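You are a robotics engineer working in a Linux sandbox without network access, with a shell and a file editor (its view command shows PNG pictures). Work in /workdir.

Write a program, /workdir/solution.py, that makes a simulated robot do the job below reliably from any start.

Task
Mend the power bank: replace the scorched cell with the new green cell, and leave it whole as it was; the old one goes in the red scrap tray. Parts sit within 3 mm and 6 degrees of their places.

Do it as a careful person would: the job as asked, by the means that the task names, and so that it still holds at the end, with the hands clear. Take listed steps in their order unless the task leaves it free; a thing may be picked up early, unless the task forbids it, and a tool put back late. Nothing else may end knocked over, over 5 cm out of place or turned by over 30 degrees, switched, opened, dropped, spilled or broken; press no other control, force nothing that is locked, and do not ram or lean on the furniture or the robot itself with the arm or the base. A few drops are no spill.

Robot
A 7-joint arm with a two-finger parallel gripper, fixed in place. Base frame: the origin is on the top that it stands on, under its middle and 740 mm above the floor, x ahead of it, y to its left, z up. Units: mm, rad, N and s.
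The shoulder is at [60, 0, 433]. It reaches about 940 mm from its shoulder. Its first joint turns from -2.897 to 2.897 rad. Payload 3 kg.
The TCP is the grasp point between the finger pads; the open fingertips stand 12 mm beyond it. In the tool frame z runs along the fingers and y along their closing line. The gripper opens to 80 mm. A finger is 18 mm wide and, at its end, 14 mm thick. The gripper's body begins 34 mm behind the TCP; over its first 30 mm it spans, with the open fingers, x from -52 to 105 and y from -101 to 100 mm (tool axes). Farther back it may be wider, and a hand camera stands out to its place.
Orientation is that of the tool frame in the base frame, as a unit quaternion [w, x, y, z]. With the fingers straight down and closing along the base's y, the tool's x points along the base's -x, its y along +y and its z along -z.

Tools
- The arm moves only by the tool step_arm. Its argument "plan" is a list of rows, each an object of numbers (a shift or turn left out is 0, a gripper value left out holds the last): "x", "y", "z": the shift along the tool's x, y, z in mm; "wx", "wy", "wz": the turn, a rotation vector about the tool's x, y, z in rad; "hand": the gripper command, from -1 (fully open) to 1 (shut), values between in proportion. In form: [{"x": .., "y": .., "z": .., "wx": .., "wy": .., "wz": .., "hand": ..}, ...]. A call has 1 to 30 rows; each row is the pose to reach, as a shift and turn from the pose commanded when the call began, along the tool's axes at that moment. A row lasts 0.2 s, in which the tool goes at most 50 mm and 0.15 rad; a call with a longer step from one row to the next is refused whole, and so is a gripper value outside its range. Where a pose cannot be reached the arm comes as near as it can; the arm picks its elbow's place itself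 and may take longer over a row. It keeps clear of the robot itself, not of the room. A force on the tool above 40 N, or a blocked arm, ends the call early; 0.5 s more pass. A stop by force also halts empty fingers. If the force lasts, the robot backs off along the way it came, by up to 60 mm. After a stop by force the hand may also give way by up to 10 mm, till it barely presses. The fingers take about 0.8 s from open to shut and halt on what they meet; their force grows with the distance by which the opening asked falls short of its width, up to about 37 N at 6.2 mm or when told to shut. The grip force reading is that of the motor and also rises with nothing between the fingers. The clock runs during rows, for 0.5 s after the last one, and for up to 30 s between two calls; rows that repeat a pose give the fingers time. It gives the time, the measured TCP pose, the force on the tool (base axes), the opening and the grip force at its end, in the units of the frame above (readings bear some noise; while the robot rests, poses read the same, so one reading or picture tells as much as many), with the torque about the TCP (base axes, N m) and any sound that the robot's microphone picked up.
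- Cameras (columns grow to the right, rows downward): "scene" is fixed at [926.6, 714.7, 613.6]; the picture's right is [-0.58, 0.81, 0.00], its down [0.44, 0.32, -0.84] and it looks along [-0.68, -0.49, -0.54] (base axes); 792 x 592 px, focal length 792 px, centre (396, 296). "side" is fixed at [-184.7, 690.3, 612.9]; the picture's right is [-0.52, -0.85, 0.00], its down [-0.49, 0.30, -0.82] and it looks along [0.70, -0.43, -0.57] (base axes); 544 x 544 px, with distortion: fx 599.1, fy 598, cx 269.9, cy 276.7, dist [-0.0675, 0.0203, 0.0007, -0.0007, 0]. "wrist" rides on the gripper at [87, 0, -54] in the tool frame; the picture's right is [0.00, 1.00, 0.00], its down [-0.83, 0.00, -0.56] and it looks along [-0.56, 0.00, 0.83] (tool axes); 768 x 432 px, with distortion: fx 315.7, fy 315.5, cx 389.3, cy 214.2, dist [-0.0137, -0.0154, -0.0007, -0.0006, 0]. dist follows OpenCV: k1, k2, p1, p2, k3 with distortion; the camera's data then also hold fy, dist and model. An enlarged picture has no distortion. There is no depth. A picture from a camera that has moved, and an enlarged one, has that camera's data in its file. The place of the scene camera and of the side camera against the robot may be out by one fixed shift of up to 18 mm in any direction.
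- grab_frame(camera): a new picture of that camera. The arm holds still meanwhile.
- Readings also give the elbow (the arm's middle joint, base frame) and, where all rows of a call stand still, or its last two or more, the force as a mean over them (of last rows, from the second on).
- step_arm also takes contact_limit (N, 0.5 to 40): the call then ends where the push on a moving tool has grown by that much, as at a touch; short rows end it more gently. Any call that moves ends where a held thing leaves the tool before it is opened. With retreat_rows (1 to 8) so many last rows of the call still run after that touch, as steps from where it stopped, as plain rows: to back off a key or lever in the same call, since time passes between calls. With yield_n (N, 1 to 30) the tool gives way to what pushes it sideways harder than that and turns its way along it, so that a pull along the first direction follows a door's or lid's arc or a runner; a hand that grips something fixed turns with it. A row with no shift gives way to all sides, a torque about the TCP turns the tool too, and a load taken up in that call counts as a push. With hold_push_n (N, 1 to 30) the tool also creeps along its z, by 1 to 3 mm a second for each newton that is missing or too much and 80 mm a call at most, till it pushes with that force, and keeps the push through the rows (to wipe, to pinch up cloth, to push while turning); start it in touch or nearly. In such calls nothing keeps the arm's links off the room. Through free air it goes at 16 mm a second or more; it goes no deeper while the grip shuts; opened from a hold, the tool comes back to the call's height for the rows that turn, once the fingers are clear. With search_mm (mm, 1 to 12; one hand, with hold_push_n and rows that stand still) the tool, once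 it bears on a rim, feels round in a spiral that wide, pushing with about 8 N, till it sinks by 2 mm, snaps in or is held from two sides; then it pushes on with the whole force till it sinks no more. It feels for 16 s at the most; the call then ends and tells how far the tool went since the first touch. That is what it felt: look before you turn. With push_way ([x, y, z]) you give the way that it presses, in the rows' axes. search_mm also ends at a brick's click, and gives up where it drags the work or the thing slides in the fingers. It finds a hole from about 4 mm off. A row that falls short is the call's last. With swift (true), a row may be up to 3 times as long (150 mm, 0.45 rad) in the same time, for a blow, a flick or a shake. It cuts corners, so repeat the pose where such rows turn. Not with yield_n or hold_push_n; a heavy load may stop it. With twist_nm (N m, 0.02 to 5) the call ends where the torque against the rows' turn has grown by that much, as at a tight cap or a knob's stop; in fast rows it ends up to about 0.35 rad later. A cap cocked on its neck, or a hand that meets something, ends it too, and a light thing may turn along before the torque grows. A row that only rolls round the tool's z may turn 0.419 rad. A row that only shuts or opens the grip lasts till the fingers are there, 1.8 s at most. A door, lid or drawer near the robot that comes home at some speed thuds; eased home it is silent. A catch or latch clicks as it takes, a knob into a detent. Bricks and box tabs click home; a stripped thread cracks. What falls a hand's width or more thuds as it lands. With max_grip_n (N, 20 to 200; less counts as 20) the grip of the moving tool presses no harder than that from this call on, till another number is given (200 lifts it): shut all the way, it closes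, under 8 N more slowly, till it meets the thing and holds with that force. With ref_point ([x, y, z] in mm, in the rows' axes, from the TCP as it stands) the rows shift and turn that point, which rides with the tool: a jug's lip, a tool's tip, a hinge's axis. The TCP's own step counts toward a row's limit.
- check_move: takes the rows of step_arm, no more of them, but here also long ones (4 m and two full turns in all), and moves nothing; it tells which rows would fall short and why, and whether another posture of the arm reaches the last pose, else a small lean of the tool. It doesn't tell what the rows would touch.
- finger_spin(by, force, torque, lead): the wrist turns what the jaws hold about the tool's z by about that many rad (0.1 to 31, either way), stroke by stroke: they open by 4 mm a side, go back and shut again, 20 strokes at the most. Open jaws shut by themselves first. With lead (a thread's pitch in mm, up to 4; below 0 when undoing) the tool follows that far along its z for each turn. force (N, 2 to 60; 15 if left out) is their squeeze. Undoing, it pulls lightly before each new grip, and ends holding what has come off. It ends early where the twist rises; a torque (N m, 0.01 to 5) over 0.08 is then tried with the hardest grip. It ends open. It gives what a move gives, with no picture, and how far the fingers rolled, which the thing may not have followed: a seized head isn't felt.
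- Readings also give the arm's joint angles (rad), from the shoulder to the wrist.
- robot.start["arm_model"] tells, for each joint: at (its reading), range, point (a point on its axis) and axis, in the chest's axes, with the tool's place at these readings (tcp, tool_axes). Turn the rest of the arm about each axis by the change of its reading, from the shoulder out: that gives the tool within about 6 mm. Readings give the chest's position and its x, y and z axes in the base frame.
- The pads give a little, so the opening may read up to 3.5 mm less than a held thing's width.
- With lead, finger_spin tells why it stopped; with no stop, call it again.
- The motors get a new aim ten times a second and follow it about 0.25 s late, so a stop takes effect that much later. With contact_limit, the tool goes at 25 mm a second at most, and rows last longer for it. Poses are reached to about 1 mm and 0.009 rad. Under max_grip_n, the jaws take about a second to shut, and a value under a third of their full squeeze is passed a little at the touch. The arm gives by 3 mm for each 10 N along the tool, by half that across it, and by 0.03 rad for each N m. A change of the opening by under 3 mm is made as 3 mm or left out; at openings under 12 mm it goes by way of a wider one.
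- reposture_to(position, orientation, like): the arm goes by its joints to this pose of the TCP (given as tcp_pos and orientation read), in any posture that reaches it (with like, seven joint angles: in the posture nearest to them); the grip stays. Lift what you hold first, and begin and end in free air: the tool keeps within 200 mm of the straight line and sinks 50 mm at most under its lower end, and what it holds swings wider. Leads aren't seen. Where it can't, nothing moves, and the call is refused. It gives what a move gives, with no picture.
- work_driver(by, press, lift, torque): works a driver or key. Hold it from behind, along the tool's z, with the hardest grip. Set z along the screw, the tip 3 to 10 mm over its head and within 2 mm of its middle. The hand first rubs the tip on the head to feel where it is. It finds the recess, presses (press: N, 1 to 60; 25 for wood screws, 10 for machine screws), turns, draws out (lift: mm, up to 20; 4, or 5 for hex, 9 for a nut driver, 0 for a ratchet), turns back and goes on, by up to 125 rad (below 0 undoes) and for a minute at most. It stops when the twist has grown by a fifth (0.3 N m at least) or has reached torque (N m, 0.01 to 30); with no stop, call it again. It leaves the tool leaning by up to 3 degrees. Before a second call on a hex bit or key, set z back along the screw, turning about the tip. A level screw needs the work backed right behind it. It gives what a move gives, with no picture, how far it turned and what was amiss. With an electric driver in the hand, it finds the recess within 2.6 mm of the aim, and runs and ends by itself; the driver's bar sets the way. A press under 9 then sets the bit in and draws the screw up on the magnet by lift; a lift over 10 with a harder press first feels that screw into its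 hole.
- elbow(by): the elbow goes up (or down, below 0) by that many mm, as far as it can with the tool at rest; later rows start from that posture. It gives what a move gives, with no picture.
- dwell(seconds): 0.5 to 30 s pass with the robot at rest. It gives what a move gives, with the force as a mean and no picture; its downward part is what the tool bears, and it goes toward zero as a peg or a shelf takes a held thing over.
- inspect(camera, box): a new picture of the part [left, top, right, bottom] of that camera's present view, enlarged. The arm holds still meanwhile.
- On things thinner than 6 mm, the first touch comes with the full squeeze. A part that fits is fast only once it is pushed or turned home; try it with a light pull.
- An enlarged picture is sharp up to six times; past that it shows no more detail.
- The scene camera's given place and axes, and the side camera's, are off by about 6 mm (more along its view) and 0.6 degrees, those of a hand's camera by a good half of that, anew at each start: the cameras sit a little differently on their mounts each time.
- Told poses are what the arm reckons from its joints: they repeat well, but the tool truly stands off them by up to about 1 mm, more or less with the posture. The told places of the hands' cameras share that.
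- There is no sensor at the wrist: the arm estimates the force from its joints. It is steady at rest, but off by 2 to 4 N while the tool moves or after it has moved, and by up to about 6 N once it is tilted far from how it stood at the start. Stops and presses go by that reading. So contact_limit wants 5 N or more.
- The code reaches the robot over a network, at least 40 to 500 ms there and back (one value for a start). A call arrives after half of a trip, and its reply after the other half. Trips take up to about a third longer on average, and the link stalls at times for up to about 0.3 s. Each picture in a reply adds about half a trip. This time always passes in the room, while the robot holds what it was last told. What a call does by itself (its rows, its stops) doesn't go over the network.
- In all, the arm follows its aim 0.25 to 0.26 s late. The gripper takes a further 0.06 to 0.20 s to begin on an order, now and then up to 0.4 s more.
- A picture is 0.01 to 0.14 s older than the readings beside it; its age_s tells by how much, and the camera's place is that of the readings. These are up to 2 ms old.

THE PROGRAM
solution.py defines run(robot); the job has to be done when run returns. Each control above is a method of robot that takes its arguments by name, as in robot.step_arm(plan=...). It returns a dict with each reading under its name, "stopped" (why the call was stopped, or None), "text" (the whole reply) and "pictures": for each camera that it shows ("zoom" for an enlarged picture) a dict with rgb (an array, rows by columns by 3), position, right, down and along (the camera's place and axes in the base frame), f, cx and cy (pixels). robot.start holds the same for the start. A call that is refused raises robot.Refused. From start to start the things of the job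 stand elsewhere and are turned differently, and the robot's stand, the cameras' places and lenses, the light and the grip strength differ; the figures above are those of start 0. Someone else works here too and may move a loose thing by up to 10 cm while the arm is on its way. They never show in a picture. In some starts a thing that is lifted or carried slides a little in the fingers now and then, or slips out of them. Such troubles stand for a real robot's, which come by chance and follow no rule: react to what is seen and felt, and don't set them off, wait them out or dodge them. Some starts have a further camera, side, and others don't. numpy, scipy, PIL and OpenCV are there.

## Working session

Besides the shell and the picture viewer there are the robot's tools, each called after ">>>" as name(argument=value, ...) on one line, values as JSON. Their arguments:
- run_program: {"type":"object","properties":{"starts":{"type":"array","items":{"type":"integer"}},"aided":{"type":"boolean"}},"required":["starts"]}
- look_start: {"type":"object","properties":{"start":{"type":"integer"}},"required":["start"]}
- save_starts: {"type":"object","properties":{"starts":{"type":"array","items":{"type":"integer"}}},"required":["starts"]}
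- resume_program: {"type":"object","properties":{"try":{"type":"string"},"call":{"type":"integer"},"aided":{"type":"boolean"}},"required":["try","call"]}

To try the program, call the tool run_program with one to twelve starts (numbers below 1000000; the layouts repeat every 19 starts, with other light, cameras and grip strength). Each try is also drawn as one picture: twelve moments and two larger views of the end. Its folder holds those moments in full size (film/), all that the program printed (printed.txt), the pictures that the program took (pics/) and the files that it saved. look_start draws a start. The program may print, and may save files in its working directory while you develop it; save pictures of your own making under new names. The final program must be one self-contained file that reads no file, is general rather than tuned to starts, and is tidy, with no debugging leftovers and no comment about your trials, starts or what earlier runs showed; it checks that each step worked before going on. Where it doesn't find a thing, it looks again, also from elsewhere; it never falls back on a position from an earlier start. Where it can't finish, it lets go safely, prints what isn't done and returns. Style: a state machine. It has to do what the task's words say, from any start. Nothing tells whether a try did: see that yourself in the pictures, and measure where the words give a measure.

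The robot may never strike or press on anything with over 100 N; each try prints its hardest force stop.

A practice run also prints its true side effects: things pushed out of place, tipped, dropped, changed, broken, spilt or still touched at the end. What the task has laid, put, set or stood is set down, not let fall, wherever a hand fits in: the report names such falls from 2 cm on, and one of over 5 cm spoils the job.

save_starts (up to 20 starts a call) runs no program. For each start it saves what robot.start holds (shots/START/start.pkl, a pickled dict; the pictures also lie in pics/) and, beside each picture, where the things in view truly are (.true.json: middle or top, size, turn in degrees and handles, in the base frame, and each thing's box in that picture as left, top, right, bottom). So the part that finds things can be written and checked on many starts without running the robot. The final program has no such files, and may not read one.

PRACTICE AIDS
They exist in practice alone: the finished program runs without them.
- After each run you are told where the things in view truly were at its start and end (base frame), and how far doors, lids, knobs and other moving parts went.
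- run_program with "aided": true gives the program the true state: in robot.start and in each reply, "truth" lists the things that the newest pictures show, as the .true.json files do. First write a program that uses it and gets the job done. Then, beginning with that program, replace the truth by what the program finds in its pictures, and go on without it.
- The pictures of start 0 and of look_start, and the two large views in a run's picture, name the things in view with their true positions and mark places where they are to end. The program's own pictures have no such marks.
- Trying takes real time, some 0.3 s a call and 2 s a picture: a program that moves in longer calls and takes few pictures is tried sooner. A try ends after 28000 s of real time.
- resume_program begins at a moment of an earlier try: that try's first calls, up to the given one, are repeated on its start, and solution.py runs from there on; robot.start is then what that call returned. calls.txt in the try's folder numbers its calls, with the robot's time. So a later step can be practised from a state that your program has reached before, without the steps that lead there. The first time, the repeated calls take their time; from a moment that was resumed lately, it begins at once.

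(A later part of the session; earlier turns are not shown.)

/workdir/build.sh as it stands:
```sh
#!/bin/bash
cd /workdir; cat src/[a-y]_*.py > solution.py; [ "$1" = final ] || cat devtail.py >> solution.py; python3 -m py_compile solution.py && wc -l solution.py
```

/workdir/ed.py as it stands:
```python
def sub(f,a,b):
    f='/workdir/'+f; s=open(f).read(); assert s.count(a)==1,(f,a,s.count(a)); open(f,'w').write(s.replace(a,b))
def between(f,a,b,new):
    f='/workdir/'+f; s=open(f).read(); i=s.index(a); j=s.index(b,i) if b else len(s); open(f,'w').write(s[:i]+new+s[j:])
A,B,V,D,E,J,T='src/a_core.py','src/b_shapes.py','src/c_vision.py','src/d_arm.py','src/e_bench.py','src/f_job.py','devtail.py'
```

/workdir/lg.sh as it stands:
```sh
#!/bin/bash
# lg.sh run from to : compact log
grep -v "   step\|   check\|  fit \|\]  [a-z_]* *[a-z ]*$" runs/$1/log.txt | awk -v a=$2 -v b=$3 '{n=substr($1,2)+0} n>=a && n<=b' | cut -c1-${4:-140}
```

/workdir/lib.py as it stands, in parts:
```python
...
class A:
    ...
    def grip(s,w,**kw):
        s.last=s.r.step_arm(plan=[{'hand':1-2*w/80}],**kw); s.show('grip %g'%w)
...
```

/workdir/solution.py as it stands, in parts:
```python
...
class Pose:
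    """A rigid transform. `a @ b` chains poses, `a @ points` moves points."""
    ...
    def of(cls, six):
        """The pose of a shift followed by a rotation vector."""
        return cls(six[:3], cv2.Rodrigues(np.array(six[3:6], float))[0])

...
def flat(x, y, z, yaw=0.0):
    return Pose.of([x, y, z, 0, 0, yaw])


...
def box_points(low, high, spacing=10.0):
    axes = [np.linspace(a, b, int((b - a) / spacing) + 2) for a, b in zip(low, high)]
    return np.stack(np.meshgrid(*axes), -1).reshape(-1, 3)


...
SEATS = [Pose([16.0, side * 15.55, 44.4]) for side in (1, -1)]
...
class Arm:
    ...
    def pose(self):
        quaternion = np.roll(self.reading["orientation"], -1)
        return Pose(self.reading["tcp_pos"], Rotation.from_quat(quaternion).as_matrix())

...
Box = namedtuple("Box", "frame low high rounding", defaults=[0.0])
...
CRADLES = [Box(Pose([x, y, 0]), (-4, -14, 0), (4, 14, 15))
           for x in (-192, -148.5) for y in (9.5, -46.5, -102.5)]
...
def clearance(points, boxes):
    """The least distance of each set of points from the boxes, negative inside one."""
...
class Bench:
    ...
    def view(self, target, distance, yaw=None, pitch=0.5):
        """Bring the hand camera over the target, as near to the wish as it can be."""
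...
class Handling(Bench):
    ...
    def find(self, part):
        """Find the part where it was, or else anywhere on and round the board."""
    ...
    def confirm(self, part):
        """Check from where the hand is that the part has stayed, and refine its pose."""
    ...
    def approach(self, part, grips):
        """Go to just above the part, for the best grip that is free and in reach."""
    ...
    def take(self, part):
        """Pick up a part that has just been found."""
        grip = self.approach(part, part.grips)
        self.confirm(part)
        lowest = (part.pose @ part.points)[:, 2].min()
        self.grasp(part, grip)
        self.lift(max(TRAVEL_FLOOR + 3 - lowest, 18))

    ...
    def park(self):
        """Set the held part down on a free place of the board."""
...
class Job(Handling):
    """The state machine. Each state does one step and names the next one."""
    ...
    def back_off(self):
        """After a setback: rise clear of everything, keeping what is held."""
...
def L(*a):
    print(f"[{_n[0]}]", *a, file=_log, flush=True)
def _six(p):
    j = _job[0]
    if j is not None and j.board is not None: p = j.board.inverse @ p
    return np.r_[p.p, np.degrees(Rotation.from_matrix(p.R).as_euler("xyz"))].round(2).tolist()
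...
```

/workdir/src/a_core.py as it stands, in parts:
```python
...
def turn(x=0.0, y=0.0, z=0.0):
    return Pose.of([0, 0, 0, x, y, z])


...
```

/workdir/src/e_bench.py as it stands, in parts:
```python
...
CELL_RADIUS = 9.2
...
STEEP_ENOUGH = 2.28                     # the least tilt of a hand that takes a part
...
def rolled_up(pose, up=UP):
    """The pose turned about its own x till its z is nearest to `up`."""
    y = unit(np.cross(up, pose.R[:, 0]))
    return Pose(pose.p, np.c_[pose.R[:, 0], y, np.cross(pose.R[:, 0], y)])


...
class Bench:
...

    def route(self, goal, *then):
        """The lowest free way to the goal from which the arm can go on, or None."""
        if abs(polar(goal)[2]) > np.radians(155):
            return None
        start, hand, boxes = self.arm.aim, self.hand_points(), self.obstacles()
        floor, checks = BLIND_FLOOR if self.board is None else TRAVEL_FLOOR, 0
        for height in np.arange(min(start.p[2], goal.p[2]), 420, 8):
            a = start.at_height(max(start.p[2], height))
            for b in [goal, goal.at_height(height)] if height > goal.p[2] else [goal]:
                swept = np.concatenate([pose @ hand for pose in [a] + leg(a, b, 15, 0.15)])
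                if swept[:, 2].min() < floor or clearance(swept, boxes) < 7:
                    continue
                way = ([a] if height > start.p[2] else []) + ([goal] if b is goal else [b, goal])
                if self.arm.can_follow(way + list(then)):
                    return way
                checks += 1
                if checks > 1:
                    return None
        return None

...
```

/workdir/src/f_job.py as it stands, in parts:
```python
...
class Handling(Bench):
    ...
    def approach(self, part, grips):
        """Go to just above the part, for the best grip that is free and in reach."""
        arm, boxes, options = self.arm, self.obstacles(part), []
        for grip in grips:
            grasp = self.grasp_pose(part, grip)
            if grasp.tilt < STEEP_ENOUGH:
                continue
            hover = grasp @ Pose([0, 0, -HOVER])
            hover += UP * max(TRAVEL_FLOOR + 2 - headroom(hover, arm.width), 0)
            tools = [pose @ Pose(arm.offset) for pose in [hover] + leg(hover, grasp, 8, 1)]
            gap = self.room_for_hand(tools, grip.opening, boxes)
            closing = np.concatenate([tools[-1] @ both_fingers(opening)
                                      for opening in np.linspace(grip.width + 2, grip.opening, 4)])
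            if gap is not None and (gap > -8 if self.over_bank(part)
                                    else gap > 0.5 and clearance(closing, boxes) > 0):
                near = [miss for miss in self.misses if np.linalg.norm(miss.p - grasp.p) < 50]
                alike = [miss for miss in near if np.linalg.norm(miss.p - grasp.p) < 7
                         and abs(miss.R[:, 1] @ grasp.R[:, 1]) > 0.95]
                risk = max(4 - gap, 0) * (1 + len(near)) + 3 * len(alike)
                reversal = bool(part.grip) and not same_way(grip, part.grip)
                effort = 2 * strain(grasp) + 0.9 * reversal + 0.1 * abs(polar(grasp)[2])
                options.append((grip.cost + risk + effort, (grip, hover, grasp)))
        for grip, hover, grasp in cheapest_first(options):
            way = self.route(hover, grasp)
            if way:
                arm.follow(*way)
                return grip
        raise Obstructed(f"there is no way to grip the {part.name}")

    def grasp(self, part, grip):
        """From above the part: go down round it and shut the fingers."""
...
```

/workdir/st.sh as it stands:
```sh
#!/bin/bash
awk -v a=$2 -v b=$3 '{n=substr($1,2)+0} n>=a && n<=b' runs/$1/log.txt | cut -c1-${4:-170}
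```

>>> run_program(starts=[5023], aided=true)

```text
start 5023: the program ran to its end; ended at 258 s after 224 calls; force stops 0; side effects: none; picture: runs/062_start5023/film.png
truly, at the start (base frame, mm): green cell middle [253.0, -23.0, 15.0], turned 83.0 degrees; power bank lid middle [463.0, -138.0, 49.0], turned 135.0 degrees; red scrap tray top [392.0, 53.0, 10.0], turned 135.0 degrees; power bank leaflet middle [199.0, -325.0, 133.0], turned 139.0 degrees; clamped power bank middle [463.0, -138.0, 29.0], turned 135.0 degrees; blue job board middle [453.0, -148.0, 9.0], turned 135.0 degrees
truly, at the end (base frame, mm): green cell middle [486.0, -138.0, 45.0], turned 135.0 degrees; power bank lid middle [463.0, -138.0, 49.0], turned 135.0 degrees; scorched cell middle [390.0, 52.0, 19.0], turned 135.0 degrees; red scrap tray top [392.0, 53.0, 10.0], turned 135.0 degrees; clamped power bank middle [463.0, -138.0, 29.0], turned 135.0 degrees; blue job board middle [453.0, -148.0, 9.0], turned 135.0 degrees; scrap tray middle [392.0, 53.0, 19.0], turned 135.0 degrees; power bank leaflet middle [199.0, -325.0, 133.0], turned 139.0 degrees
The power bank is mended and the scorched cell is in the scrap tray.
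```

```bash
cd /workdir; ./lg.sh 062_start5023 20 260 170 | grep -v "hold \[" | grep -A22 " cal \|INSERT" | grep -v "^--" | head -60
```

```text
[26]   cal [ 1.16  1.27 -3.6   2.3  -1.55 -3.85] [ 463.91 -138.38    0.32] -44.97326880760733 [1.05 1.02 1.08]
[26] TAKE_STOCK
[29] REMOVE_LID
[32]   found lid [-0.15, 0.11, 63.0, 0.0, 0.0, -0.02]
[34]   grip [  0.     0.   -10.     0.     3.14   0.  ] [58.6 74.   0.   0. ]
[45]    TRUTH {'power bank lid': ([463.0, -138.0, 82.0], 135.0, 0)}
[46]   home [-0.54  0.41 62.85 -0.   -0.   -0.  ]
[49]    TRUTH {'power bank lid': ([599.0, -239.0, 56.0], 135.0, 0)}
[49]   carry -> True [168.0, 24.0, 33.1, 0.0, 0.0, 0.0]
[56]    TRUTH {'power bank lid': ([599.0, -240.0, 20.0], 135.0, 0)}
[56] READ_BAY
[59]    TRUTH {'cell strap': ([485.0, -160.0, 53.0], 135.0, 0), 'scorched cell': ([485.0, -138.0, 45.0], 135.0, 0)}
[60] REMOVE_STRAP
[62]   grip [0.   0.   3.6  0.   3.14 0.  ] [47. 60.  0.  0.]
[73]    TRUTH {'cell strap': ([485.0, -159.0, 72.0], 135.0, 0)}
[74]   home [30.65  0.52 60.7   0.    0.01  0.01]
[77]    TRUTH {'cell strap': ([514.0, -88.0, 51.0], -135.0, 0)}
[77]   carry -> True [0.0, 72.0, 21.7, 0.0, 0.0, 90.0]
[84]    TRUTH {'cell strap': ([515.0, -87.0, 14.0], -135.0, 0)}
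[84] SCRAP_OLD_CELL
[87]   found scrap tray [-185.1, 84.99, 6.0, 0.0, 0.0, -0.02]
[89]   grip [-4.    3.48  8.62 -0.    3.08 -0.6 ] [17.  22.5  1.5  0. ]
[103]    TRUTH {'scorched cell': ([485.0, -138.0, 67.0], 135.0, 2)}
[116] INSERT_NEW_CELL
[123]   found new cell [-230.01, -66.9, 15.22, 0.0, 0.0, -51.96]
[126]   grip [-4.    1.98  9.31 -0.    3.12 -0.33] [17.   24.    0.82  0.  ]
[136]    TRUTH {'green cell': ([254.0, -23.0, 52.0], 83.0, 2)}
[139]    TRUTH {'green cell': ([484.0, -138.0, 71.0], 135.0, 12)}
[139]   carry -> True [16.0, 15.55, 44.4, -22.0, 0.0, 0.0]
[145] INSERT_NEW_CELL
[148]    TRUTH {'green cell': ([486.0, -138.0, 45.0], 135.0, 14)}
[148]   found new cell [16.85, 16.19, 44.4, 0.0, 0.0, 0.02]
[151]   cells_match -> True
[151] FIT_STRAP
[154]   found strap [0.83, 72.39, 21.7, 0.0, 0.0, 89.83]
[156]   grip [0.   0.   3.6  0.   3.14 0.  ] [47. 60.  0.  0.]
[166]    TRUTH {'cell strap': ([514.0, -88.0, 51.0], -136.0, 2)}
[169]    TRUTH {'cell strap': ([487.0, -159.0, 73.0], 135.0, 1)}
[169]   carry -> True [30.65, 0.52, 60.7, 0.22, 0.44, 0.45]
[177]    TRUTH {'cell strap': ([485.0, -160.0, 53.0], 135.0, 0)}
[180]   found strap [31.38, 0.31, 60.7, 0.0, 0.0, 0.08]
[180] FIT_LID
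[183]   found lid [168.49, 23.92, 33.1, 0.0, 0.0, -0.01]
[185]   grip [  0.     0.   -10.     0.     3.14   0.  ] [58.6 74.   0.   0. ]
[195]    TRUTH {'power bank lid': ([598.0, -239.0, 57.0], 135.0, 0)}
[198]    TRUTH {'power bank lid': ([462.0, -138.0, 82.0], 135.0, 0)}
[198]   carry -> True [-0.54, 0.41, 62.85, -0.08, -0.07, -0.07]
[203]    TRUTH {'green cell': ([486.0, -138.0, 45.0], 135.0, 15), 'power bank lid': ([464.0, -138.0, 71.0], 135.0, 0)}
[207]    TRUTH {'power bank lid': ([464.0, -137.0, 71.0], 135.0, 0)}
[214]    TRUTH {'power bank lid': ([463.0, -138.0, 49.0], 135.0, 0)}
[217]   found lid [0.32, -0.07, 62.85, 0.0, 0.0, 0.36]
[217] FINAL_CHECK
```

```bash
cd /workdir; cat > resume_tail.py <<'E'
# ---- resume harness: state after the old cell is in the tray
def _setup(j, run):
    v = [float(x) for x in re.findall(r'-?\d+\.?\d*(?:e-?\d+)?', run)]
    j.arm.eye.error = Pose.of(np.array(v[:6]) * [1, 1, 1, 1e-3, 1e-3, 1e-3]); j.arm.eye.gain = np.array(v[10:13])
    j.board = j.bank = flat(*v[6:9], np.radians(v[9]))
    j.old.home = j.new.home = SEATS[0]
    j.tray.pose = j.board @ flat(-185, 85, 6); j.old.pose = j.board @ flat(-185, 85, 19.2)
    j.lid.pose = j.board @ flat(168, 24, 33.1); j.strap.pose = j.board @ flat(11, 72, 21.7, np.pi / 2)
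    j.new.pose = j.board @ flat(*NEW[:2], 15.2, np.radians(NEW[2]))
_run = run
def run(robot):
    r0 = robot.dwell(seconds=0.5); r0["pictures"] = robot.grab_frame(camera="wrist")["pictures"]; robot.start = r0
    def survey(self):
        _setup(self, CAL); return BEGIN(self)
    Job.survey = survey
    _run(robot)
BEGIN = lambda j: "insert_new_cell"
E
./build.sh; cat resume_tail.py >> solution.py; cat >> solution.py <<'E'
CAL = "[ 1.16  1.27 -3.6   2.3  -1.55 -3.85] [ 463.91 -138.38    0.32] -44.97326880760733 [1.05 1.02 1.08]"; NEW = (-230, -67, -52)
E
```

```text
1844 solution.py
```

>>> resume_program(try="059_start5023", call=123, aided=true)

```text
start 5023: the program ran to its end; ended at 292 s after 128 calls; force stops 0; side effects: none; picture: runs/063_start5023/film.png
truly, at the start (base frame, mm): green cell middle [253.0, -23.0, 15.0], turned 83.0 degrees; power bank lid middle [463.0, -138.0, 49.0], turned 135.0 degrees; red scrap tray top [392.0, 53.0, 10.0], turned 135.0 degrees; power bank leaflet middle [199.0, -325.0, 133.0], turned 139.0 degrees; clamped power bank middle [463.0, -138.0, 29.0], turned 135.0 degrees; blue job board middle [453.0, -148.0, 9.0], turned 135.0 degrees
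truly, at the end (base frame, mm): green cell middle [485.0, -138.0, 45.0], turned 135.0 degrees; cell strap middle [485.0, -160.0, 53.0], turned 135.0 degrees; power bank lid middle [463.0, -138.0, 49.0], turned 135.0 degrees; scorched cell middle [390.0, 51.0, 19.0], turned 135.0 degrees; red scrap tray top [392.0, 53.0, 10.0], turned 135.0 degrees; clamped power bank middle [463.0, -138.0, 29.0], turned 135.0 degrees; blue job board middle [453.0, -148.0, 9.0], turned 135.0 degrees; scrap tray middle [392.0, 53.0, 19.0], turned 135.0 degrees; power bank leaflet middle [199.0, -325.0, 133.0], turned 139.0 degrees
While putting in the new cell: the new cell has to be gripped anew.
The power bank is mended and the scorched cell is in the scrap tray.
```

```bash
cd /workdir; ./lg.sh 063_start5023 0 400 170 | head -40
```

```text
[0] INSERT_NEW_CELL
[3]    TRUTH {'green cell': ([214.0, -62.0, 15.0], 81.0, 84), 'cell strap': ([523.0, -95.0, 14.0], -135.0, 0), 'power bank lid': ([599.0, -239.0, 20.0], 135.0, 0), 'scorc
[7]   found new cell [-229.38, -122.66, 15.22, 0.0, 0.0, -53.97]
[10]   grip [ 0.    4.86  7.93  1.91 -1.91  0.54] [64.   74.    4.91  0.  ]
[20]    TRUTH {'green cell': ([214.0, -63.0, 52.0], 81.0, 84)}
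[20]   hold [-0.26 -0.16 10.15] [ 0.    0.29 89.94]
[24]    TRUTH {'green cell': ([472.0, -28.0, 52.0], -180.0, 116)}
[24]   hold [ 1.53 -0.26 10.91] [ 0.    0.46 89.81]
[24]   carry -> True [-72.0, 84.0, 15.22, 0.0, 0.0, 45.0]
[30] SETBACK the new cell has to be gripped anew
[31] INSERT_NEW_CELL
[34]    TRUTH {'green cell': ([472.0, -28.0, 15.0], -180.0, 124)}
[34]   found new cell [-71.71, 83.82, 15.22, 0.0, 0.0, 45.01]
[36]   grip [-4.    0.    7.    0.    3.14  0.  ] [17. 32.  0.  0.]
[46]    TRUTH {'green cell': ([472.0, -29.0, 51.0], -180.0, 122)}
[46]   hold [-5.19 -0.22  7.6 ] [0.   0.21 0.01]
[49]    TRUTH {'green cell': ([486.0, -138.0, 71.0], 135.0, 100)}
[49]   hold [-4.84  0.38  7.47] [0.   0.36 0.21]
[49]   carry -> True [16.0, 15.55, 44.4, -22.0, 0.0, 0.0]
[55] INSERT_NEW_CELL
[58]    TRUTH {'green cell': ([485.0, -138.0, 45.0], 135.0, 105)}
[58]   found new cell [16.31, 15.37, 44.4, 0.0, 0.0, -0.06]
[61]   cells_match -> True
[61] FIT_STRAP
[64]   found strap [12.86, 72.21, 21.7, 0.0, 0.0, 90.12]
[66]   grip [0.   0.   3.6  0.   3.14 0.  ] [47. 60.  0.  0.]
[76]    TRUTH {'cell strap': ([523.0, -96.0, 51.0], -135.0, 4)}
[76]   hold [-0.05 -0.34  3.26] [ 2.68 -0.07 -0.86]
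[79]    TRUTH {'cell strap': ([486.0, -160.0, 73.0], 134.0, 1)}
[79]   hold [-1.01  0.43  2.97] [ 2.96  0.22 -0.62]
[79]   carry -> True [31.3, -0.0, 60.5, 0.0, 0.0, 0.0]
[80]    TRUTH {'cell strap': ([486.0, -160.0, 72.0], 134.0, 1)}
[87]    TRUTH {'cell strap': ([485.0, -160.0, 53.0], 135.0, 0)}
[90]   found strap [31.4, 0.05, 60.5, 0.0, 0.0, -0.34]
[90] FIT_LID
[93]   found lid [168.35, 24.22, 33.1, 0.0, 0.0, -0.05]
[95]   grip [  0.     0.   -10.     0.     3.14   0.  ] [58.6 74.   0.   0. ]
[105]    TRUTH {'power bank lid': ([599.0, -240.0, 57.0], 135.0, 0)}
[105]   hold [  0.08   0.58 -11.58] [0.48 0.25 0.01]
[108]    TRUTH {'power bank lid': ([463.0, -137.0, 82.0], 135.0, 0)}
```

```bash
cd /workdir; cat > cover_tail.py <<'E'
# ---- coverage harness: hypothetical cell poses near the robot, nothing is gripped
def _cover(j):
    g = np.random.default_rng(SALT); arm = j.arm; done = 0; real = j.new.pose
    j.old.home = j.new.home = SEATS[0]
    while done < COUNT:
        local = flat(g.uniform(-250, XMAX), g.uniform(-150, 110), 15.2, g.uniform(-np.pi, np.pi))
        pts = local @ box_points((-32, -9, 0), (32, 9, 0), 4)
        if pts[:, 0].min() < -260 or pts[:, 1].min() < -165 or pts[:, 1].max() > 135: continue
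        if clearance(pts * [1, 1, 0.8], CRADLES + [Box(j.board.inverse @ j.tray.pose, j.tray.low, j.tray.high)]) < 1: continue
        done += 1; j.new.pose = j.board @ local
        try: j.view(j.new.pose.p, 162)
        except Setback as e: print("view", e); j.back_off()
        follow = arm.follow; arm.follow = lambda *a: None; n = _n[0]
        try:
            q = j.approach(j.new, j.new.grips); res = "ok cost %.1f skew %.2f w %d tilt %.2f" % (q.cost, q.skew, q.width, np.pi - q.pose.tilt)
        except Setback: res = "FAIL"
        del arm.follow
        L("COVER", np.round([*local.p[:2], np.degrees(local.yaw)]), res, "checks", _n[0] - n)
    return "done"
Job.remove_lid = _cover
E
./build.sh; cat cover_tail.py >> solution.py; echo "COUNT = 30; XMAX = -200; SALT = 1" >> solution.py; python3 -c "
for s in (5023,5009,5011,5017,5000,5016): print(s, s%19)"
```

```text
1844 solution.py
5023 7
5009 12
5011 14
5017 1
5000 3
5016 0
```

>>> run_program(starts=[7,12,14,1], aided=true)

```text
start 7: the program ran to its end; ended at 123 s after 120 calls; force stops 0; side effects: none; picture: runs/064_start7/film.png
truly, at the start (base frame, mm): green cell middle [253.0, -23.0, 15.0], turned 83.0 degrees; power bank lid middle [463.0, -138.0, 49.0], turned 135.0 degrees; red scrap tray top [392.0, 53.0, 10.0], turned 135.0 degrees; scrap tray middle [392.0, 53.0, 19.0], turned 135.0 degrees
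truly, at the end (base frame, mm): green cell middle [253.0, -23.0, 15.0], turned 83.0 degrees; power bank lid middle [463.0, -138.0, 49.0], turned 135.0 degrees; red scrap tray top [392.0, 53.0, 10.0], turned 135.0 degrees; scrap tray middle [392.0, 53.0, 19.0], turned 135.0 degrees; clamped power bank middle [463.0, -138.0, 29.0], turned 135.0 degrees; blue job board middle [453.0, -148.0, 9.0], turned 135.0 degrees; power bank leaflet middle [199.0, -325.0, 133.0], turned 139.0 degrees
The power bank is mended and the scorched cell is in the scrap tray.

start 12: the program ran to its end; ended at 207 s after 606 calls; force stops 0; side effects: none; picture: runs/064_start12/film.png
truly, at the start (base frame, mm): green cell middle [187.0, 266.0, 15.0], turned -28.0 degrees; power bank lid middle [425.0, 280.0, 49.0], turned -180.0 degrees; red scrap tray top [240.0, 365.0, 10.0], turned -180.0 degrees; scrap tray middle [240.0, 365.0, 19.0], turned -180.0 degrees; clamped power bank middle [425.0, 280.0, 29.0], turned -180.0 degrees; blue job board middle [425.0, 265.0, 9.0], turned -180.0 degrees
truly, at the end (base frame, mm): green cell middle [187.0, 266.0, 15.0], turned -28.0 degrees; power bank lid middle [425.0, 280.0, 49.0], turned -180.0 degrees; red scrap tray top [240.0, 365.0, 10.0], turned -180.0 degrees; scrap tray middle [240.0, 365.0, 19.0], turned -180.0 degrees; clamped power bank middle [425.0, 280.0, 29.0], turned -180.0 degrees; blue job board middle [425.0, 265.0, 9.0], turned -180.0 degrees; power bank leaflet middle [505.0, -23.0, 133.0], turned 175.0 degrees
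The power bank is mended and the scorched cell is in the scrap tray.

start 14: the program ran to its end; ended at 116 s after 121 calls; force stops 0; side effects: none; picture: runs/064_start14/film.png
truly, at the start (base frame, mm): green cell middle [244.0, 615.0, 15.0], turned 120.0 degrees; power bank lid middle [230.0, 375.0, 49.0], turned 90.0 degrees; red scrap tray top [315.0, 560.0, 10.0], turned 90.0 degrees; power bank leaflet middle [-64.0, 483.0, 133.0], turned 93.0 degrees; clamped power bank middle [230.0, 375.0, 29.0], turned 90.0 degrees; blue job board middle [215.0, 375.0, 9.0], turned 90.0 degrees; scrap tray middle [315.0, 560.0, 19.0], turned 90.0 degrees
truly, at the end (base frame, mm): green cell middle [244.0, 615.0, 15.0], turned 120.0 degrees; power bank lid middle [230.0, 375.0, 49.0], turned 90.0 degrees; red scrap tray top [315.0, 560.0, 10.0], turned 90.0 degrees; scrap tray middle [315.0, 560.0, 19.0], turned 90.0 degrees; clamped power bank middle [230.0, 375.0, 29.0], turned 90.0 degrees; blue job board middle [215.0, 375.0, 9.0], turned 90.0 degrees; power bank leaflet middle [-64.0, 483.0, 133.0], turned 93.0 degrees
The power bank is mended and the scorched cell is in the scrap tray.

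start 1: the program ran to its end; ended at 108 s after 120 calls; force stops 0; side effects: none; picture: runs/064_start1/film.png
truly, at the start (base frame, mm): green cell middle [293.0, -49.0, 15.0], turned -162.0 degrees; power bank lid middle [499.0, -173.0, 49.0], turned 135.0 degrees; red scrap tray top [428.0, 18.0, 10.0], turned 135.0 degrees; scrap tray middle [428.0, 18.0, 19.0], turned 135.0 degrees; clamped power bank middle [499.0, -173.0, 29.0], turned 135.0 degrees; blue job board middle [488.0, -184.0, 9.0], turned 135.0 degrees
truly, at the end (base frame, mm): green cell middle [293.0, -49.0, 15.0], turned -162.0 degrees; power bank lid middle [499.0, -173.0, 49.0], turned 135.0 degrees; red scrap tray top [428.0, 18.0, 10.0], turned 135.0 degrees; scrap tray middle [428.0, 18.0, 19.0], turned 135.0 degrees; clamped power bank middle [499.0, -173.0, 29.0], turned 135.0 degrees; blue job board middle [488.0, -184.0, 9.0], turned 135.0 degrees; power bank leaflet middle [329.0, -427.0, 133.0], turned 129.0 degrees
The power bank is mended and the scorched cell is in the scrap tray.
```

```bash
cd /workdir; for d in runs/064_*; do echo $d $(grep -c "COVER.*ok" $d/log.txt) ok, skewed $(grep "COVER.*ok" $d/log.txt | grep -vc "skew 0.00") steep $(grep -c "COVER.*tilt 0.[57]" $d/log.txt); grep "COVER.*FAIL" $d/log.txt | cut -d' ' -f3- ; done
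```

```text
runs/064_start1 30 ok, skewed 0 steep 3
runs/064_start12 30 ok, skewed 5 steep 9
runs/064_start14 30 ok, skewed 0 steep 0
runs/064_start7 30 ok, skewed 0 steep 11
```

```bash
cd /workdir; grep "COVER" runs/064_start12/log.txt | grep -v "skew 0.00 w .* tilt 0.[0-3]" | cut -d' ' -f3-; cat > force_tail.py <<'E'
# ---- harness: take and park the new cell again and again with forced grips
def _forced(j):
    g = np.random.default_rng([SALT, int(abs(j.bank.p[0]) + abs(j.new.pose.p[0]))]); new = j.new; grips = new.grips
    j.old.home = j.new.home = SEATS[0]
    for k in range(COUNT):
        skew, tilt, width = KINDS[(k + OFFSET) % len(KINDS)] if k else KINDS[g.integers(len(KINDS))]
        try:
            j.find(new)
            new.grips = [q for q in grips if abs(abs(q.skew) - skew) < .01 and abs(np.pi - q.pose.tilt - tilt) < .02 and q.width == width and q.cost > 3]
            try: j.take(new)
            finally: new.grips = grips
            L("FORCED", skew, tilt, width, "held; w", j.arm.width)
            j.park(); j.confirm(new); L("FORCED   parked", _six(new.pose))
        except Setback as e:
            L("FORCED", skew, tilt, width, "SETBACK", e); j.back_off()
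            if j.arm.load: j.park()
    return "done"
Job.remove_lid = _forced
KINDS = [(0.5, 0, 17), (0.95, 0.35, 17), (0, 0.72, 17), (0.5, 0.55, 17), (0, 0.72, 64), (0.95, 0, 17), (0.95, 0.72, 17), (0, 0.55, 17), (0.5, 0.72, 17), (0.95, 0.55, 17)]
E
./build.sh; cat force_tail.py >> solution.py; echo "COUNT = 11; OFFSET = 0; SALT = 1" >> solution.py
```

```text
[-227. -115.  -35.] ok cost 5.4 skew 0.00 w 64 tilt 0.55 checks 15
[-246.  -83.   95.] ok cost 4.9 skew 0.00 w 17 tilt 0.55 checks 43
[-215. -117.  -45.] ok cost 4.9 skew 0.00 w 64 tilt 0.55 checks 1
[-232.  -33.  -48.] ok cost 6.9 skew 0.50 w 17 tilt 0.35 checks 63
[-226.  -95. -132.] ok cost 4.7 skew 0.00 w 17 tilt 0.55 checks 19
[-236. -125.   87.] ok cost 9.0 skew -0.95 w 17 tilt 0.72 checks 35
[-237.  -76.  117.] ok cost 5.4 skew 0.00 w 64 tilt 0.55 checks 45
[-213. -117.  110.] ok cost 5.4 skew 0.00 w 64 tilt 0.55 checks 3
[-218.  -78.   76.] ok cost 5.1 skew 0.00 w 17 tilt 0.72 checks 3
[-223.  -56.  138.] ok cost 6.9 skew 0.50 w 17 tilt 0.35 checks 33
[-249. -106.   90.] ok cost 8.3 skew -0.95 w 17 tilt 0.55 checks 51
[-226.  -27.  134.] ok cost 6.5 skew 0.50 w 17 tilt 0.00 checks 71
1844 solution.py
```

>>> run_program(starts=[7,12,14], aided=true)

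```text
start 7: the program ran to its end; ended at 377 s after 296 calls; force stops 0; side effects: none; picture: runs/065_start7/film.png
truly, at the start (base frame, mm): green cell middle [253.0, -23.0, 15.0], turned 83.0 degrees; power bank lid middle [463.0, -138.0, 49.0], turned 135.0 degrees; red scrap tray top [392.0, 53.0, 10.0], turned 135.0 degrees; scrap tray middle [392.0, 53.0, 19.0], turned 135.0 degrees
truly, at the end (base frame, mm): green cell middle [608.0, -214.0, 15.0], turned 135.0 degrees; power bank lid middle [463.0, -138.0, 49.0], turned 135.0 degrees; red scrap tray top [392.0, 53.0, 10.0], turned 135.0 degrees; clamped power bank middle [463.0, -138.0, 29.0], turned 135.0 degrees; blue job board middle [453.0, -148.0, 9.0], turned 135.0 degrees; scrap tray middle [392.0, 53.0, 19.0], turned 135.0 degrees; power bank leaflet middle [199.0, -325.0, 133.0], turned 139.0 degrees
The power bank is mended and the scorched cell is in the scrap tray.

start 12: the program ran to its end; ended at 279 s after 222 calls; force stops 0; side effects: none; picture: runs/065_start12/film.png
truly, at the start (base frame, mm): green cell middle [187.0, 266.0, 15.0], turned -28.0 degrees; power bank lid middle [425.0, 280.0, 49.0], turned -180.0 degrees; red scrap tray top [240.0, 365.0, 10.0], turned -180.0 degrees; scrap tray middle [240.0, 365.0, 19.0], turned -180.0 degrees; clamped power bank middle [425.0, 280.0, 29.0], turned -180.0 degrees; blue job board middle [425.0, 265.0, 9.0], turned -180.0 degrees
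truly, at the end (base frame, mm): green cell middle [580.0, 328.0, 15.0], turned 180.0 degrees; power bank lid middle [425.0, 280.0, 49.0], turned 180.0 degrees; red scrap tray top [240.0, 365.0, 10.0], turned 180.0 degrees; clamped power bank middle [425.0, 280.0, 29.0], turned 180.0 degrees; blue job board middle [425.0, 265.0, 9.0], turned 180.0 degrees; power bank leaflet middle [505.0, -23.0, 133.0], turned 175.0 degrees; scrap tray middle [240.0, 365.0, 19.0], turned 180.0 degrees
The power bank is mended and the scorched cell is in the scrap tray.

start 14: the program ran to its end; ended at 301 s after 263 calls; force stops 0; side effects: none; picture: runs/065_start14/film.png
truly, at the start (base frame, mm): green cell middle [244.0, 615.0, 15.0], turned 120.0 degrees; power bank lid middle [230.0, 375.0, 49.0], turned 90.0 degrees; red scrap tray top [315.0, 560.0, 10.0], turned 90.0 degrees; power bank leaflet middle [-64.0, 483.0, 133.0], turned 93.0 degrees; clamped power bank middle [230.0, 375.0, 29.0], turned 90.0 degrees; blue job board middle [215.0, 375.0, 9.0], turned 90.0 degrees; scrap tray middle [315.0, 560.0, 19.0], turned 90.0 degrees
truly, at the end (base frame, mm): green cell middle [279.0, 243.0, 15.0], turned 90.0 degrees; power bank lid middle [230.0, 375.0, 49.0], turned 90.0 degrees; red scrap tray top [315.0, 560.0, 10.0], turned 90.0 degrees; clamped power bank middle [230.0, 375.0, 29.0], turned 90.0 degrees; blue job board middle [215.0, 375.0, 9.0], turned 90.0 degrees; scrap tray middle [315.0, 560.0, 19.0], turned 90.0 degrees; power bank leaflet middle [-64.0, 483.0, 133.0], turned 93.0 degrees
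The power bank is mended and the scorched cell is in the scrap tray.
```

```bash
cd /workdir; for d in runs/065_*; do echo $d; grep "FORCED" $d/log.txt | cut -c1-110; done
```

```text
runs/065_start12
[32] FORCED 0 0.72 64 SETBACK there is no way to grip the new cell
[40] FORCED 0.95 0.35 17 SETBACK there is no way to grip the new cell
[47] FORCED 0 0.72 17 SETBACK there is no way to grip the new cell
[54] FORCED 0.5 0.55 17 SETBACK there is no way to grip the new cell
[57] FORCED 0 0.72 64 SETBACK there is no way to grip the new cell
[74] FORCED 0.95 0 17 held; w 17.3
[86] FORCED   parked [-72.83, 96.69, 15.22, 0.0, 0.0, -45.12]
[101] FORCED 0.95 0.72 17 held; w 17.5
[111] FORCED   parked [159.14, 83.8, 15.22, 0.0, 0.0, -45.02]
[133] FORCED 0 0.55 17 held; w 17.3
[143] FORCED   parked [156.76, 48.04, 15.22, 0.0, 0.0, -0.21]
[159] FORCED 0.5 0.72 17 held; w 16.9
[170] FORCED   parked [168.52, 48.01, 15.22, 0.0, 0.0, 90.04]
[185] FORCED 0.95 0.55 17 held; w 17.3
[196] FORCED   parked [215.81, 49.21, 14.43, 0.13, 0.18, 1.73]
[211] FORCED 0.5 0 17 held; w 17.3
[221] FORCED   parked [154.9, 48.11, 15.22, 0.0, 0.0, -0.14]
runs/065_start14
[33] FORCED 0.95 0.55 17 SETBACK there is no way to grip the new cell
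[36] FORCED 0.95 0.35 17 SETBACK there is no way to grip the new cell
[47] FORCED 0 0.72 17 SETBACK there is no way to grip the new cell
[62] FORCED 0.5 0.55 17 held; w 17.3
[73] FORCED   parked [156.64, 48.2, 15.22, 0.0, 0.0, -0.4]
[89] FORCED 0 0.72 64 held; w 64.2
[99] FORCED   parked [155.31, 83.08, 15.22, 0.0, 0.0, -44.74]
[115] FORCED 0.95 0 17 held; w 17.1
[125] FORCED   parked [132.72, 71.9, 15.22, 0.0, 0.0, 0.06]
[141] FORCED 0.95 0.72 17 held; w 17.3
[151] FORCED 0.95 0.72 17 SETBACK the new cell is not where it was expected
[171] FORCED 0 0.55 17 held; w 17.3
[181] FORCED   parked [180.08, 47.64, 15.22, 0.0, 0.0, 44.88]
[197] FORCED 0.5 0.72 17 held; w 17.3
[207] FORCED   parked [155.97, 47.79, 15.22, 0.0, 0.0, 0.04]
[222] FORCED 0.95 0.55 17 held; w 17.3
[232] FORCED 0.95 0.55 17 SETBACK the new cell is not where it was expected
[252] FORCED 0.5 0 17 held; w 17.0
[262] FORCED   parked [132.63, 48.56, 15.22, 0.0, 0.0, 0.14]
runs/065_start7
[44] FORCED 0.95 0 17 held; w 17.1
[54] FORCED   parked [-72.7, 96.69, 15.22, 0.0, 0.0, -45.02]
[69] FORCED 0.95 0.35 17 held; w 17.3
[79] FORCED   parked [145.63, 48.19, 15.22, 0.0, 0.0, 0.06]
[95] FORCED 0 0.72 17 held; w 17.3
[97] FORCED 0 0.72 17 SETBACK the new cell has left the fingers
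[117] FORCED 0.5 0.55 17 held; w 17.3
[127] FORCED   parked [156.12, 48.44, 15.22, 0.0, 0.0, -0.54]
[142] FORCED 0 0.72 64 held; w 64.2
[152] FORCED   parked [168.96, 46.76, 15.22, 0.0, 0.0, -0.03]
[167] FORCED 0.95 0 17 held; w 16.9
[177] FORCED   parked [155.44, 48.33, 15.22, 0.0, 0.0, -0.16]
[192] FORCED 0.95 0.72 17 held; w 17.3
[202] FORCED   parked [153.41, 24.49, 14.99, 0.06, 0.29, -0.76]
[221] FORCED 0 0.55 17 held; w 17.3
[231] FORCED   parked [156.0, 47.77, 14.46, -0.16, 0.89, -0.18]
[246] FORCED 0.5 0.72 17 held; w 17.5
[256] FORCED   parked [167.73, 48.39, 15.22, 0.0, 0.0, 90.11]
[269] FORCED 0.95 0.55 17 SETBACK the new cell has left the fingers
[285] FORCED 0.5 0 17 held; w 16.9
[295] FORCED   parked [155.28, 48.21, 15.22, 0.0, 0.0, 0.05]
```

```bash
cd /workdir; ./st.sh 065_start7 86 101 210 | grep -v check | cut -c1-210 | grep -v "^\[[0-9]*\]  [a-z_]*\( new cell\)\?$"; echo; ./st.sh 065_start7 262 274 210 | grep -v check | grep -v "^\[[0-9]*\]  [a-z_]*\( new cell\)\?$"; echo;  ./st.sh 065_start14 138 156 200 | grep -v "check" | grep -v "^\[[0-9]*\]  [a-z_]*\( new cell\)\?$"
```

```text
[86]   fit green [86] [145.83, 48.33, 15.22, 0.0, 0.0, 0.1] sup 0.97
[87]    step 1  t 112.9 [626.7, -233.2, 58.3] F [0.1, 0.5, -0.8] T [-0.13, 0.26, 0.02] w 26.2  Q [-0.225, 1.307, -0.421, 0.991, 0.595, 1.651, 0.101] E [369.1, -105.0, 443.0] S 0.91
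[88]    step 2  t 113.9 [621.6, -228.6, 49.5] F [-0.1, -0.6, -0.8] T [-0.17, 0.15, 0.16] w 26.2  Q [-0.19, 1.311, -0.457, 1.031, 0.63, 1.63, 0.073] E [372.1, -97.0, 442.8] S 0.91
[89]    step 12 {'contact_limit': 7} t 117.0 [606.1, -212.9, 24.0] F [-1.1, 0.3, -1.1] T [-0.07, 0.12, 0.4] w 26.2  Q [-0.155, 1.295, -0.445, 1.145, 0.642, 1.546, 0.047] E [375.1, -84.9, 448.0] S 0.65
[90]    step 2  t 118.1 [606.2, -213.1, 24.2] F [-1.0, 0.2, -1.0] T [-0.07, 0.12, 0.39] w 26.2  Q [-0.155, 1.293, -0.445, 1.145, 0.641, 1.546, 0.047] E [375.1, -84.9, 448.0] S 0.00
[91]    step 1  t 119.3 [606.2, -213.0, 24.1] F [-1.1, 0.5, -1.3] T [-0.07, 0.12, 0.38] w 17.3  Q [-0.155, 1.295, -0.445, 1.145, 0.642, 1.546, 0.047] E [375.1, -84.9, 448.0] S 0.00
[92]    step 2  t 120.4 [606.2, -213.0, 24.1] F [-0.9, 0.1, -0.9] T [-0.06, 0.12, 0.38] w 17.3  Q [-0.155, 1.295, -0.445, 1.145, 0.642, 1.546, 0.047] E [375.1, -84.9, 448.0] S 0.00
[93]    step 8  t 122.7 [606.3, -212.7, 36.2] F [0.3, 0.1, -1.5] T [-0.17, 0.15, 0.02] w 17.3  Q [-0.147, 1.262, -0.449, 1.173, 0.635, 1.552, 0.045] E [375.1, -83.0, 458.0] S 0.00
[94]    step 2  t 123.7 [606.3, -212.5, 59.5] F [-0.5, -0.4, -1.6] T [-0.16, 0.28, 0.1] w 17.3  Q [-0.134, 1.206, -0.457, 1.22, 0.623, 1.564, 0.044] E [373.8, -78.9, 477.0] S 0.00
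[95]    TRUTH {'green cell': ([600.0, -206.0, 52.0], 135.0, 0)}
[95]   fit green [95] [145.24, 48.41, 49.3, 0.04, 1.54, 0.13] sup 0.97
[95]   hold [-0.59 -0.27 11.95] [  0.   -39.78   0.1 ]
[95] FORCED 0 0.72 17 held; w 17.3
[97]    step 2  t 126.7 [604.7, -228.5, 62.5] F [0.4, 0.9, -2.1] T [-0.08, 0.59, 0.3] w 0.0 ['stopped in row 2: the held thing left the tool; the commanded pose is now the measured one'] Q [-0.147, 1.197, -0.46
[97] FORCED 0 0.72 17 SETBACK the new cell has left the fingers
[98]    step 2  t 127.8 [614.1, -239.1, 79.8] F [0.9, 1.0, -1.8] T [-0.08, 0.45, 0.22] w 0.0  Q [-0.173, 1.203, -0.469, 1.159, 0.606, 1.599, 0.049] E [370.1, -92.0, 477.8] S 0.00
[100]    step 5  t 129.7 [623.6, -247.4, 128.4] F [0.2, -0.3, -0.3] T [0.03, 0.3, 0.2] w 0.0  Q [-0.065, 1.005, -0.531, 1.41, 0.595, 1.389, 0.023] E [362.0, -60.9, 542.1] S 0.42
[101]    TRUTH {'green cell': ([608.0, -229.0, 15.0], 138.0, 17)}
[101]   fit green [101] [155.13, 35.03, 51.91, -0.11, -0.69, 2.58] sup 0.28

[262]   fit green [262] [168.18, 48.05, 15.22, 0.0, 0.0, 90.0] sup 0.99
[263]    step 1  t 333.8 [644.3, -228.8, 62.2] F [0.5, -0.7, -0.4] T [0.02, 0.36, 0.15] w 68.4  Q [-0.115, 1.187, -0.346, 1.173, 0.236, 1.374, -0.29] E [377.0, -64.9, 478.9] S 0.62
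[264]    step 2  t 334.9 [637.8, -227.4, 50.7] F [0.6, -0.3, -1.6] T [-0.14, 0.29, 0.0] w 68.4  Q [-0.113, 1.19, -0.342, 1.201, 0.237, 1.342, -0.291] E [377.0, -64.1, 477.9] S 0.62
[265]    step 11 {'contact_limit': 7} t 337.7 [621.4, -225.1, 24.0] F [1.1, 0.1, 0.5] T [-0.06, 0.14, 0.04] w 68.4  Q [-0.11, 1.201, -0.335, 1.265, 0.243, 1.269, -0.298] E [377.8, -62.0, 475.1] S 0.35
[266]    step 2  t 338.8 [621.5, -225.1, 24.1] F [0.2, 0.6, 0.4] T [-0.11, 0.0, 0.13] w 68.4  Q [-0.105, 1.199, -0.339, 1.269, 0.241, 1.265, -0.293] E [378.1, -60.9, 474.9] S 0.00
[267]    step 1  t 340.3 [622.4, -225.2, 24.7] F [0.4, 0.3, 2.8] T [-0.14, 0.05, 0.07] w 17.5  Q [-0.105, 1.199, -0.339, 1.265, 0.239, 1.267, -0.293] E [378.1, -60.9, 474.9] S 0.00
[268]    step 2  t 341.4 [622.4, -225.2, 24.7] F [0.0, 0.7, 0.6] T [-0.14, 0.03, 0.06] w 17.5  Q [-0.105, 1.199, -0.339, 1.265, 0.239, 1.267, -0.293] E [378.1, -60.9, 474.9] S 0.00
[269]    step 8  t 343.9 [624.3, -225.4, 39.2] F [0.0, -0.7, 1.0] T [-0.12, 0.26, -0.03] w 0.0 ['stopped in row 8: the held thing left the tool; the commanded pose is now the measured one'] Q [-0.099, 1.168, -0
[269] FORCED 0.95 0.55 17 SETBACK the new cell has left the fingers
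[270]    step 3  t 345.1 [637.2, -227.7, 81.3] F [0.0, -0.2, -0.6] T [0.09, -0.01, -0.1] w 0.0  Q [-0.099, 1.112, -0.349, 1.265, 0.218, 1.351, -0.29] E [373.1, -60.1, 504.0] S 0.00
[272]    step 6  t 347.2 [651.9, -211.7, 106.2] F [0.3, -0.2, 0.1] T [-0.02, 0.09, -0.03] w 0.0  Q [0.0, 0.988, -0.342, 1.443, 0.007, 1.157, -0.616] E [367.0, -27.8, 542.0] S 0.27
[273]    TRUTH {'green cell': ([615.0, -224.0, 15.0], 172.0, 30)}
[273]   fit green [273] [168.68, 46.86, 15.23, -0.38, -1.7, 36.45] sup 0.96
[273]   found new cell [168.68, 46.86, 15.22, 0.0, 0.0, 36.45]

[138]    step 2  t 152.3 [308.5, 238.9, 22.9] F [-0.9, 2.9, -0.8] T [0.07, 0.03, 0.43] w 17.3  Q [0.833, 0.735, -0.23, 2.389, 1.293, 0.878, -0.023] E [257.0, 188.0, 613.1] S 0.24
[139]    step 8  t 154.5 [308.4, 238.7, 34.6] F [1.7, 2.6, -2.2] T [0.04, 0.32, 0.23] w 17.3  Q [0.838, 0.696, -0.239, 2.412, 1.274, 0.88, -0.003] E [251.0, 183.1, 624.0] S 0.24
[140]    step 3  t 155.7 [308.7, 239.0, 60.3] F [-1.3, 2.5, -1.5] T [-0.32, -0.08, 0.11] w 17.3  Q [0.871, 0.616, -0.278, 2.459, 1.237, 0.899, 0.037] E [237.0, 175.0, 645.0] S 0.23
[141]    TRUTH {'green cell': ([288.0, 253.0, 52.0], 146.0, 45)}
[141]   fit green [141] [131.3, 72.02, 50.2, 0.06, 2.11, 55.72] sup 0.34
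[141]   fit green [141] [131.84, 72.85, 50.28, 0.05, 1.57, 55.76] sup 0.34
[141]   fit green [141] [131.42, 72.13, 49.58, 0.18, 6.08, 55.59] sup 0.34
[141]   fit green [141] [130.45, 70.9, 51.11, -0.14, -3.08, 55.98] sup 0.36
[141]   hold [ 0.   0.  10.5] [  0.   -41.25   0.  ]
[141] FORCED 0.95 0.72 17 held; w 17.3
[143]    step 8  t 159.5 [285.6, 207.5, 59.8] F [-0.3, 3.0, -0.9] T [-0.18, 0.02, 0.53] w 17.3  Q [0.993, 0.635, -0.335, 2.442, 0.803, 0.918, -0.105] E [219.2, 194.9, 641.3] S 0.23
[144]    TRUTH {'green cell': ([260.0, 207.0, 50.0], -180.0, 45)}
[144]   fit green [144] [167.37, 47.39, 48.31, -0.15, -0.8, 90.38] sup 0.30
[144]   fit green [144] [167.33, 49.14, 48.69, -0.16, -2.25, 90.5] sup 0.30
[144]   fit green [144] [167.38, 47.59, 47.91, -0.08, 2.45, 90.38] sup 0.37
[144]   fit green [144] [167.33, 45.82, 49.05, -0.27, -5.64, 90.64] sup 0.38
[144]   hold [ 0.   0.  10.5] [  0.   -41.25   0.  ]
[144]   carry -> True [168.0, 48.0, 15.22, 0.0, 0.0, 90.0]
[145]    step 2  t 160.8 [285.6, 207.5, 59.8] F [-0.4, 3.0, -0.9] T [-0.19, 0.01, 0.54] w 17.3  Q [0.993, 0.635, -0.335, 2.442, 0.805, 0.918, -0.105] E [219.2, 194.9, 641.3] S 0.00
[146]    step 7 {'contact_limit': 7} t 162.8 [286.0, 207.2, 28.8] F [1.0, 1.9, -1.6] T [-0.17, 0.35, 0.38] w 17.3  Q [0.958, 0.731, -0.29, 2.389, 0.846, 0.883, -0.143] E [234.9, 207.1, 615.1] S 0.00
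[147]    step 10 {'contact_limit': 5} t 164.6 [285.9, 207.3, 23.6] F [-0.9, 3.5, 0.0] T [-0.1, 0.06, 0.48] w 17.3 ["stopped in row 6: the force on the tool changed by as much as was asked; the command
[148]    step 1  t 165.4 [286.1, 207.4, 24.4] F [-0.6, 2.7, -1.1] T [-0.06, 0.11, 0.36] w 17.3  Q [0.949, 0.745, -0.283, 2.379, 0.852, 0.881, -0.154] E [236.9, 208.0, 612.0] S 0.00
[149]    step 1  t 166.4 [286.0, 207.3, 24.3] F [-0.5, 2.7, -0.7] T [-0.05, 0.13, 0.36] w 31.2  Q [0.949, 0.745, -0.283, 2.379, 0.852, 0.883, -0.154] E [237.0, 208.1, 611.0] S 0.00
[150]    step 3  t 167.5 [315.4, 207.3, 57.9] F [-1.8, 3.3, -0.5] T [-0.33, -0.03, 0.35] w 31.2  Q [0.946, 0.67, -0.344, 2.363, 0.754, 0.962, -0.099] E [233.1, 191.9, 632.1] S 0.00
[151]    TRUTH {'green cell': ([261.0, 207.0, 15.0], -180.0, 45)}
[151]   fit green [151] [167.35, 45.04, 15.22, 0.0, 0.0, 90.41] sup 0.40
[151] FORCED 0.95 0.72 17 SETBACK the new cell is not where it was expected
[152]    step 2  t 168.7 [331.6, 207.6, 79.3] F [-1.2, 2.4, -1.1] T [-0.24, 0.06, 0.34] w 31.2  Q [0.944, 0.625, -0.377, 2.351, 0.7, 1.011, -0.066] E [230.1, 182.1, 644.0] S 0.00
[154]    step 3  t 170.0 [313.2, 206.4, 91.1] F [0.2, 0.9, -1.4] T [0.12, 0.1, 0.31] w 31.2  Q [1.047, 0.476, -0.374, 2.555, 0.768, 0.716, -0.052] E [192.9, 170.0, 678.8] S 0.00
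[155]   fit green [155] [167.31, 46.29, 15.08, 0.23, 2.68, 90.54] sup 0.34
```

```bash
cd /workdir; python3 - <<'E'
exec(open('ed.py').read())
sub(E,'''    def route(self, goal, *then):
''','''    def room_to_turn(self, cell, angle, boxes):
        """Whether a cell can swing round its middle by the angle."""
        axis = box_points((-24, 0, 0), (24, 0, 0))
        swept = [rolled_up(cell.pose) @ turn(z=share * angle) @ axis for share in (0.5, 1)]
        return clearance(np.concatenate(swept), boxes) > CELL_RADIUS - 1

    def route(self, goal, *then):
''')
sub(J,'''            if grasp.tilt < STEEP_ENOUGH:
                continue
''','''            if grasp.tilt < STEEP_ENOUGH or (
                    grip.skew and not self.room_to_turn(part, grip.skew, boxes)):
                continue
''')
E
python3 - <<'E'
import glob,re,numpy as np
for d in sorted(glob.glob('/workdir/runs/0[3-6]*/log.txt')):
    t=open(d).read()
    if 'DROP' in t or 'FORCED' in t or 'COVER' in t: continue
    tr=[eval(m) for m in re.findall(r'found scrap tray (\[.*?\])',t)]
    if tr and (np.ptp(np.array(tr)[:,:2],axis=0).max()>6 or min(np.hypot(tr[0][0]+185,tr[0][1]-85),np.hypot(tr[0][0]+235,tr[0][1]-8))>6): print(d[14:30],'tray',tr[0],tr[-1])
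    if 'left the fingers' in t: continue
    for name in ('lid','strap'):
        c=re.findall(r'carry -> True (\[.*?\])',t); f=[eval(m) for m in re.findall(r'found %s (\[.*?\])'%name,t)]
        c=[eval(x) for x in c]
        for q in f:
            if q[2]<45 and all(np.hypot(q[0]-p[0],q[1]-p[1])>8 for p in c): print(d[14:30],name,q); break
E
```

```text
034_start1000/lo lid [193.97, 98.8, 33.1, 0.0, 0.0, -3.48]
035_start1017/lo lid [181.66, 85.36, 33.1, 0.0, 0.0, 0.1]
035_start1021/lo strap [-134.0, -77.03, 13.8, 131.17, -89.96, 46.46]
037_start12/log. lid [200.79, -26.5, 33.1, 0.0, 0.0, -2.2]
039_start16/log. lid [195.98, 73.9, 33.1, 0.0, 0.0, -0.73]
040_start2003/lo strap [-139.94, -120.44, 14.76, 1.84, -73.17, -25.34]
040_start2007/lo strap [-96.29, 28.02, 18.96, 2.02, 1.01, 7.74]
041_start2016/lo strap [-56.7, 105.77, 21.7, 0.0, 0.0, 103.22]
050_start3018/lo lid [188.8, 77.67, 33.1, 0.0, 0.0, 0.88]
050_start3019/lo lid [191.26, 85.94, 33.1, 0.0, 0.0, 0.65]
054_start47/log. tray [-233.71, -5.02, 6.0, 0.0, 0.0, 93.31] [-235.42, 8.06, 6.0, 0.0, 0.0, 93.34]
054_start47/log. lid [192.29, 79.7, 33.1, 0.0, 0.0, 1.84]
055_start4007/lo lid [160.44, 93.53, 33.1, 0.0, 0.0, 2.83]
058_start4001/lo lid [189.19, -24.94, 33.1, 0.0, 0.0, -6.76]
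063_start5023/lo lid [168.35, 24.22, 33.1, 0.0, 0.0, -0.05]
063_start5023/lo strap [12.86, 72.21, 21.7, 0.0, 0.0, 90.12]
```

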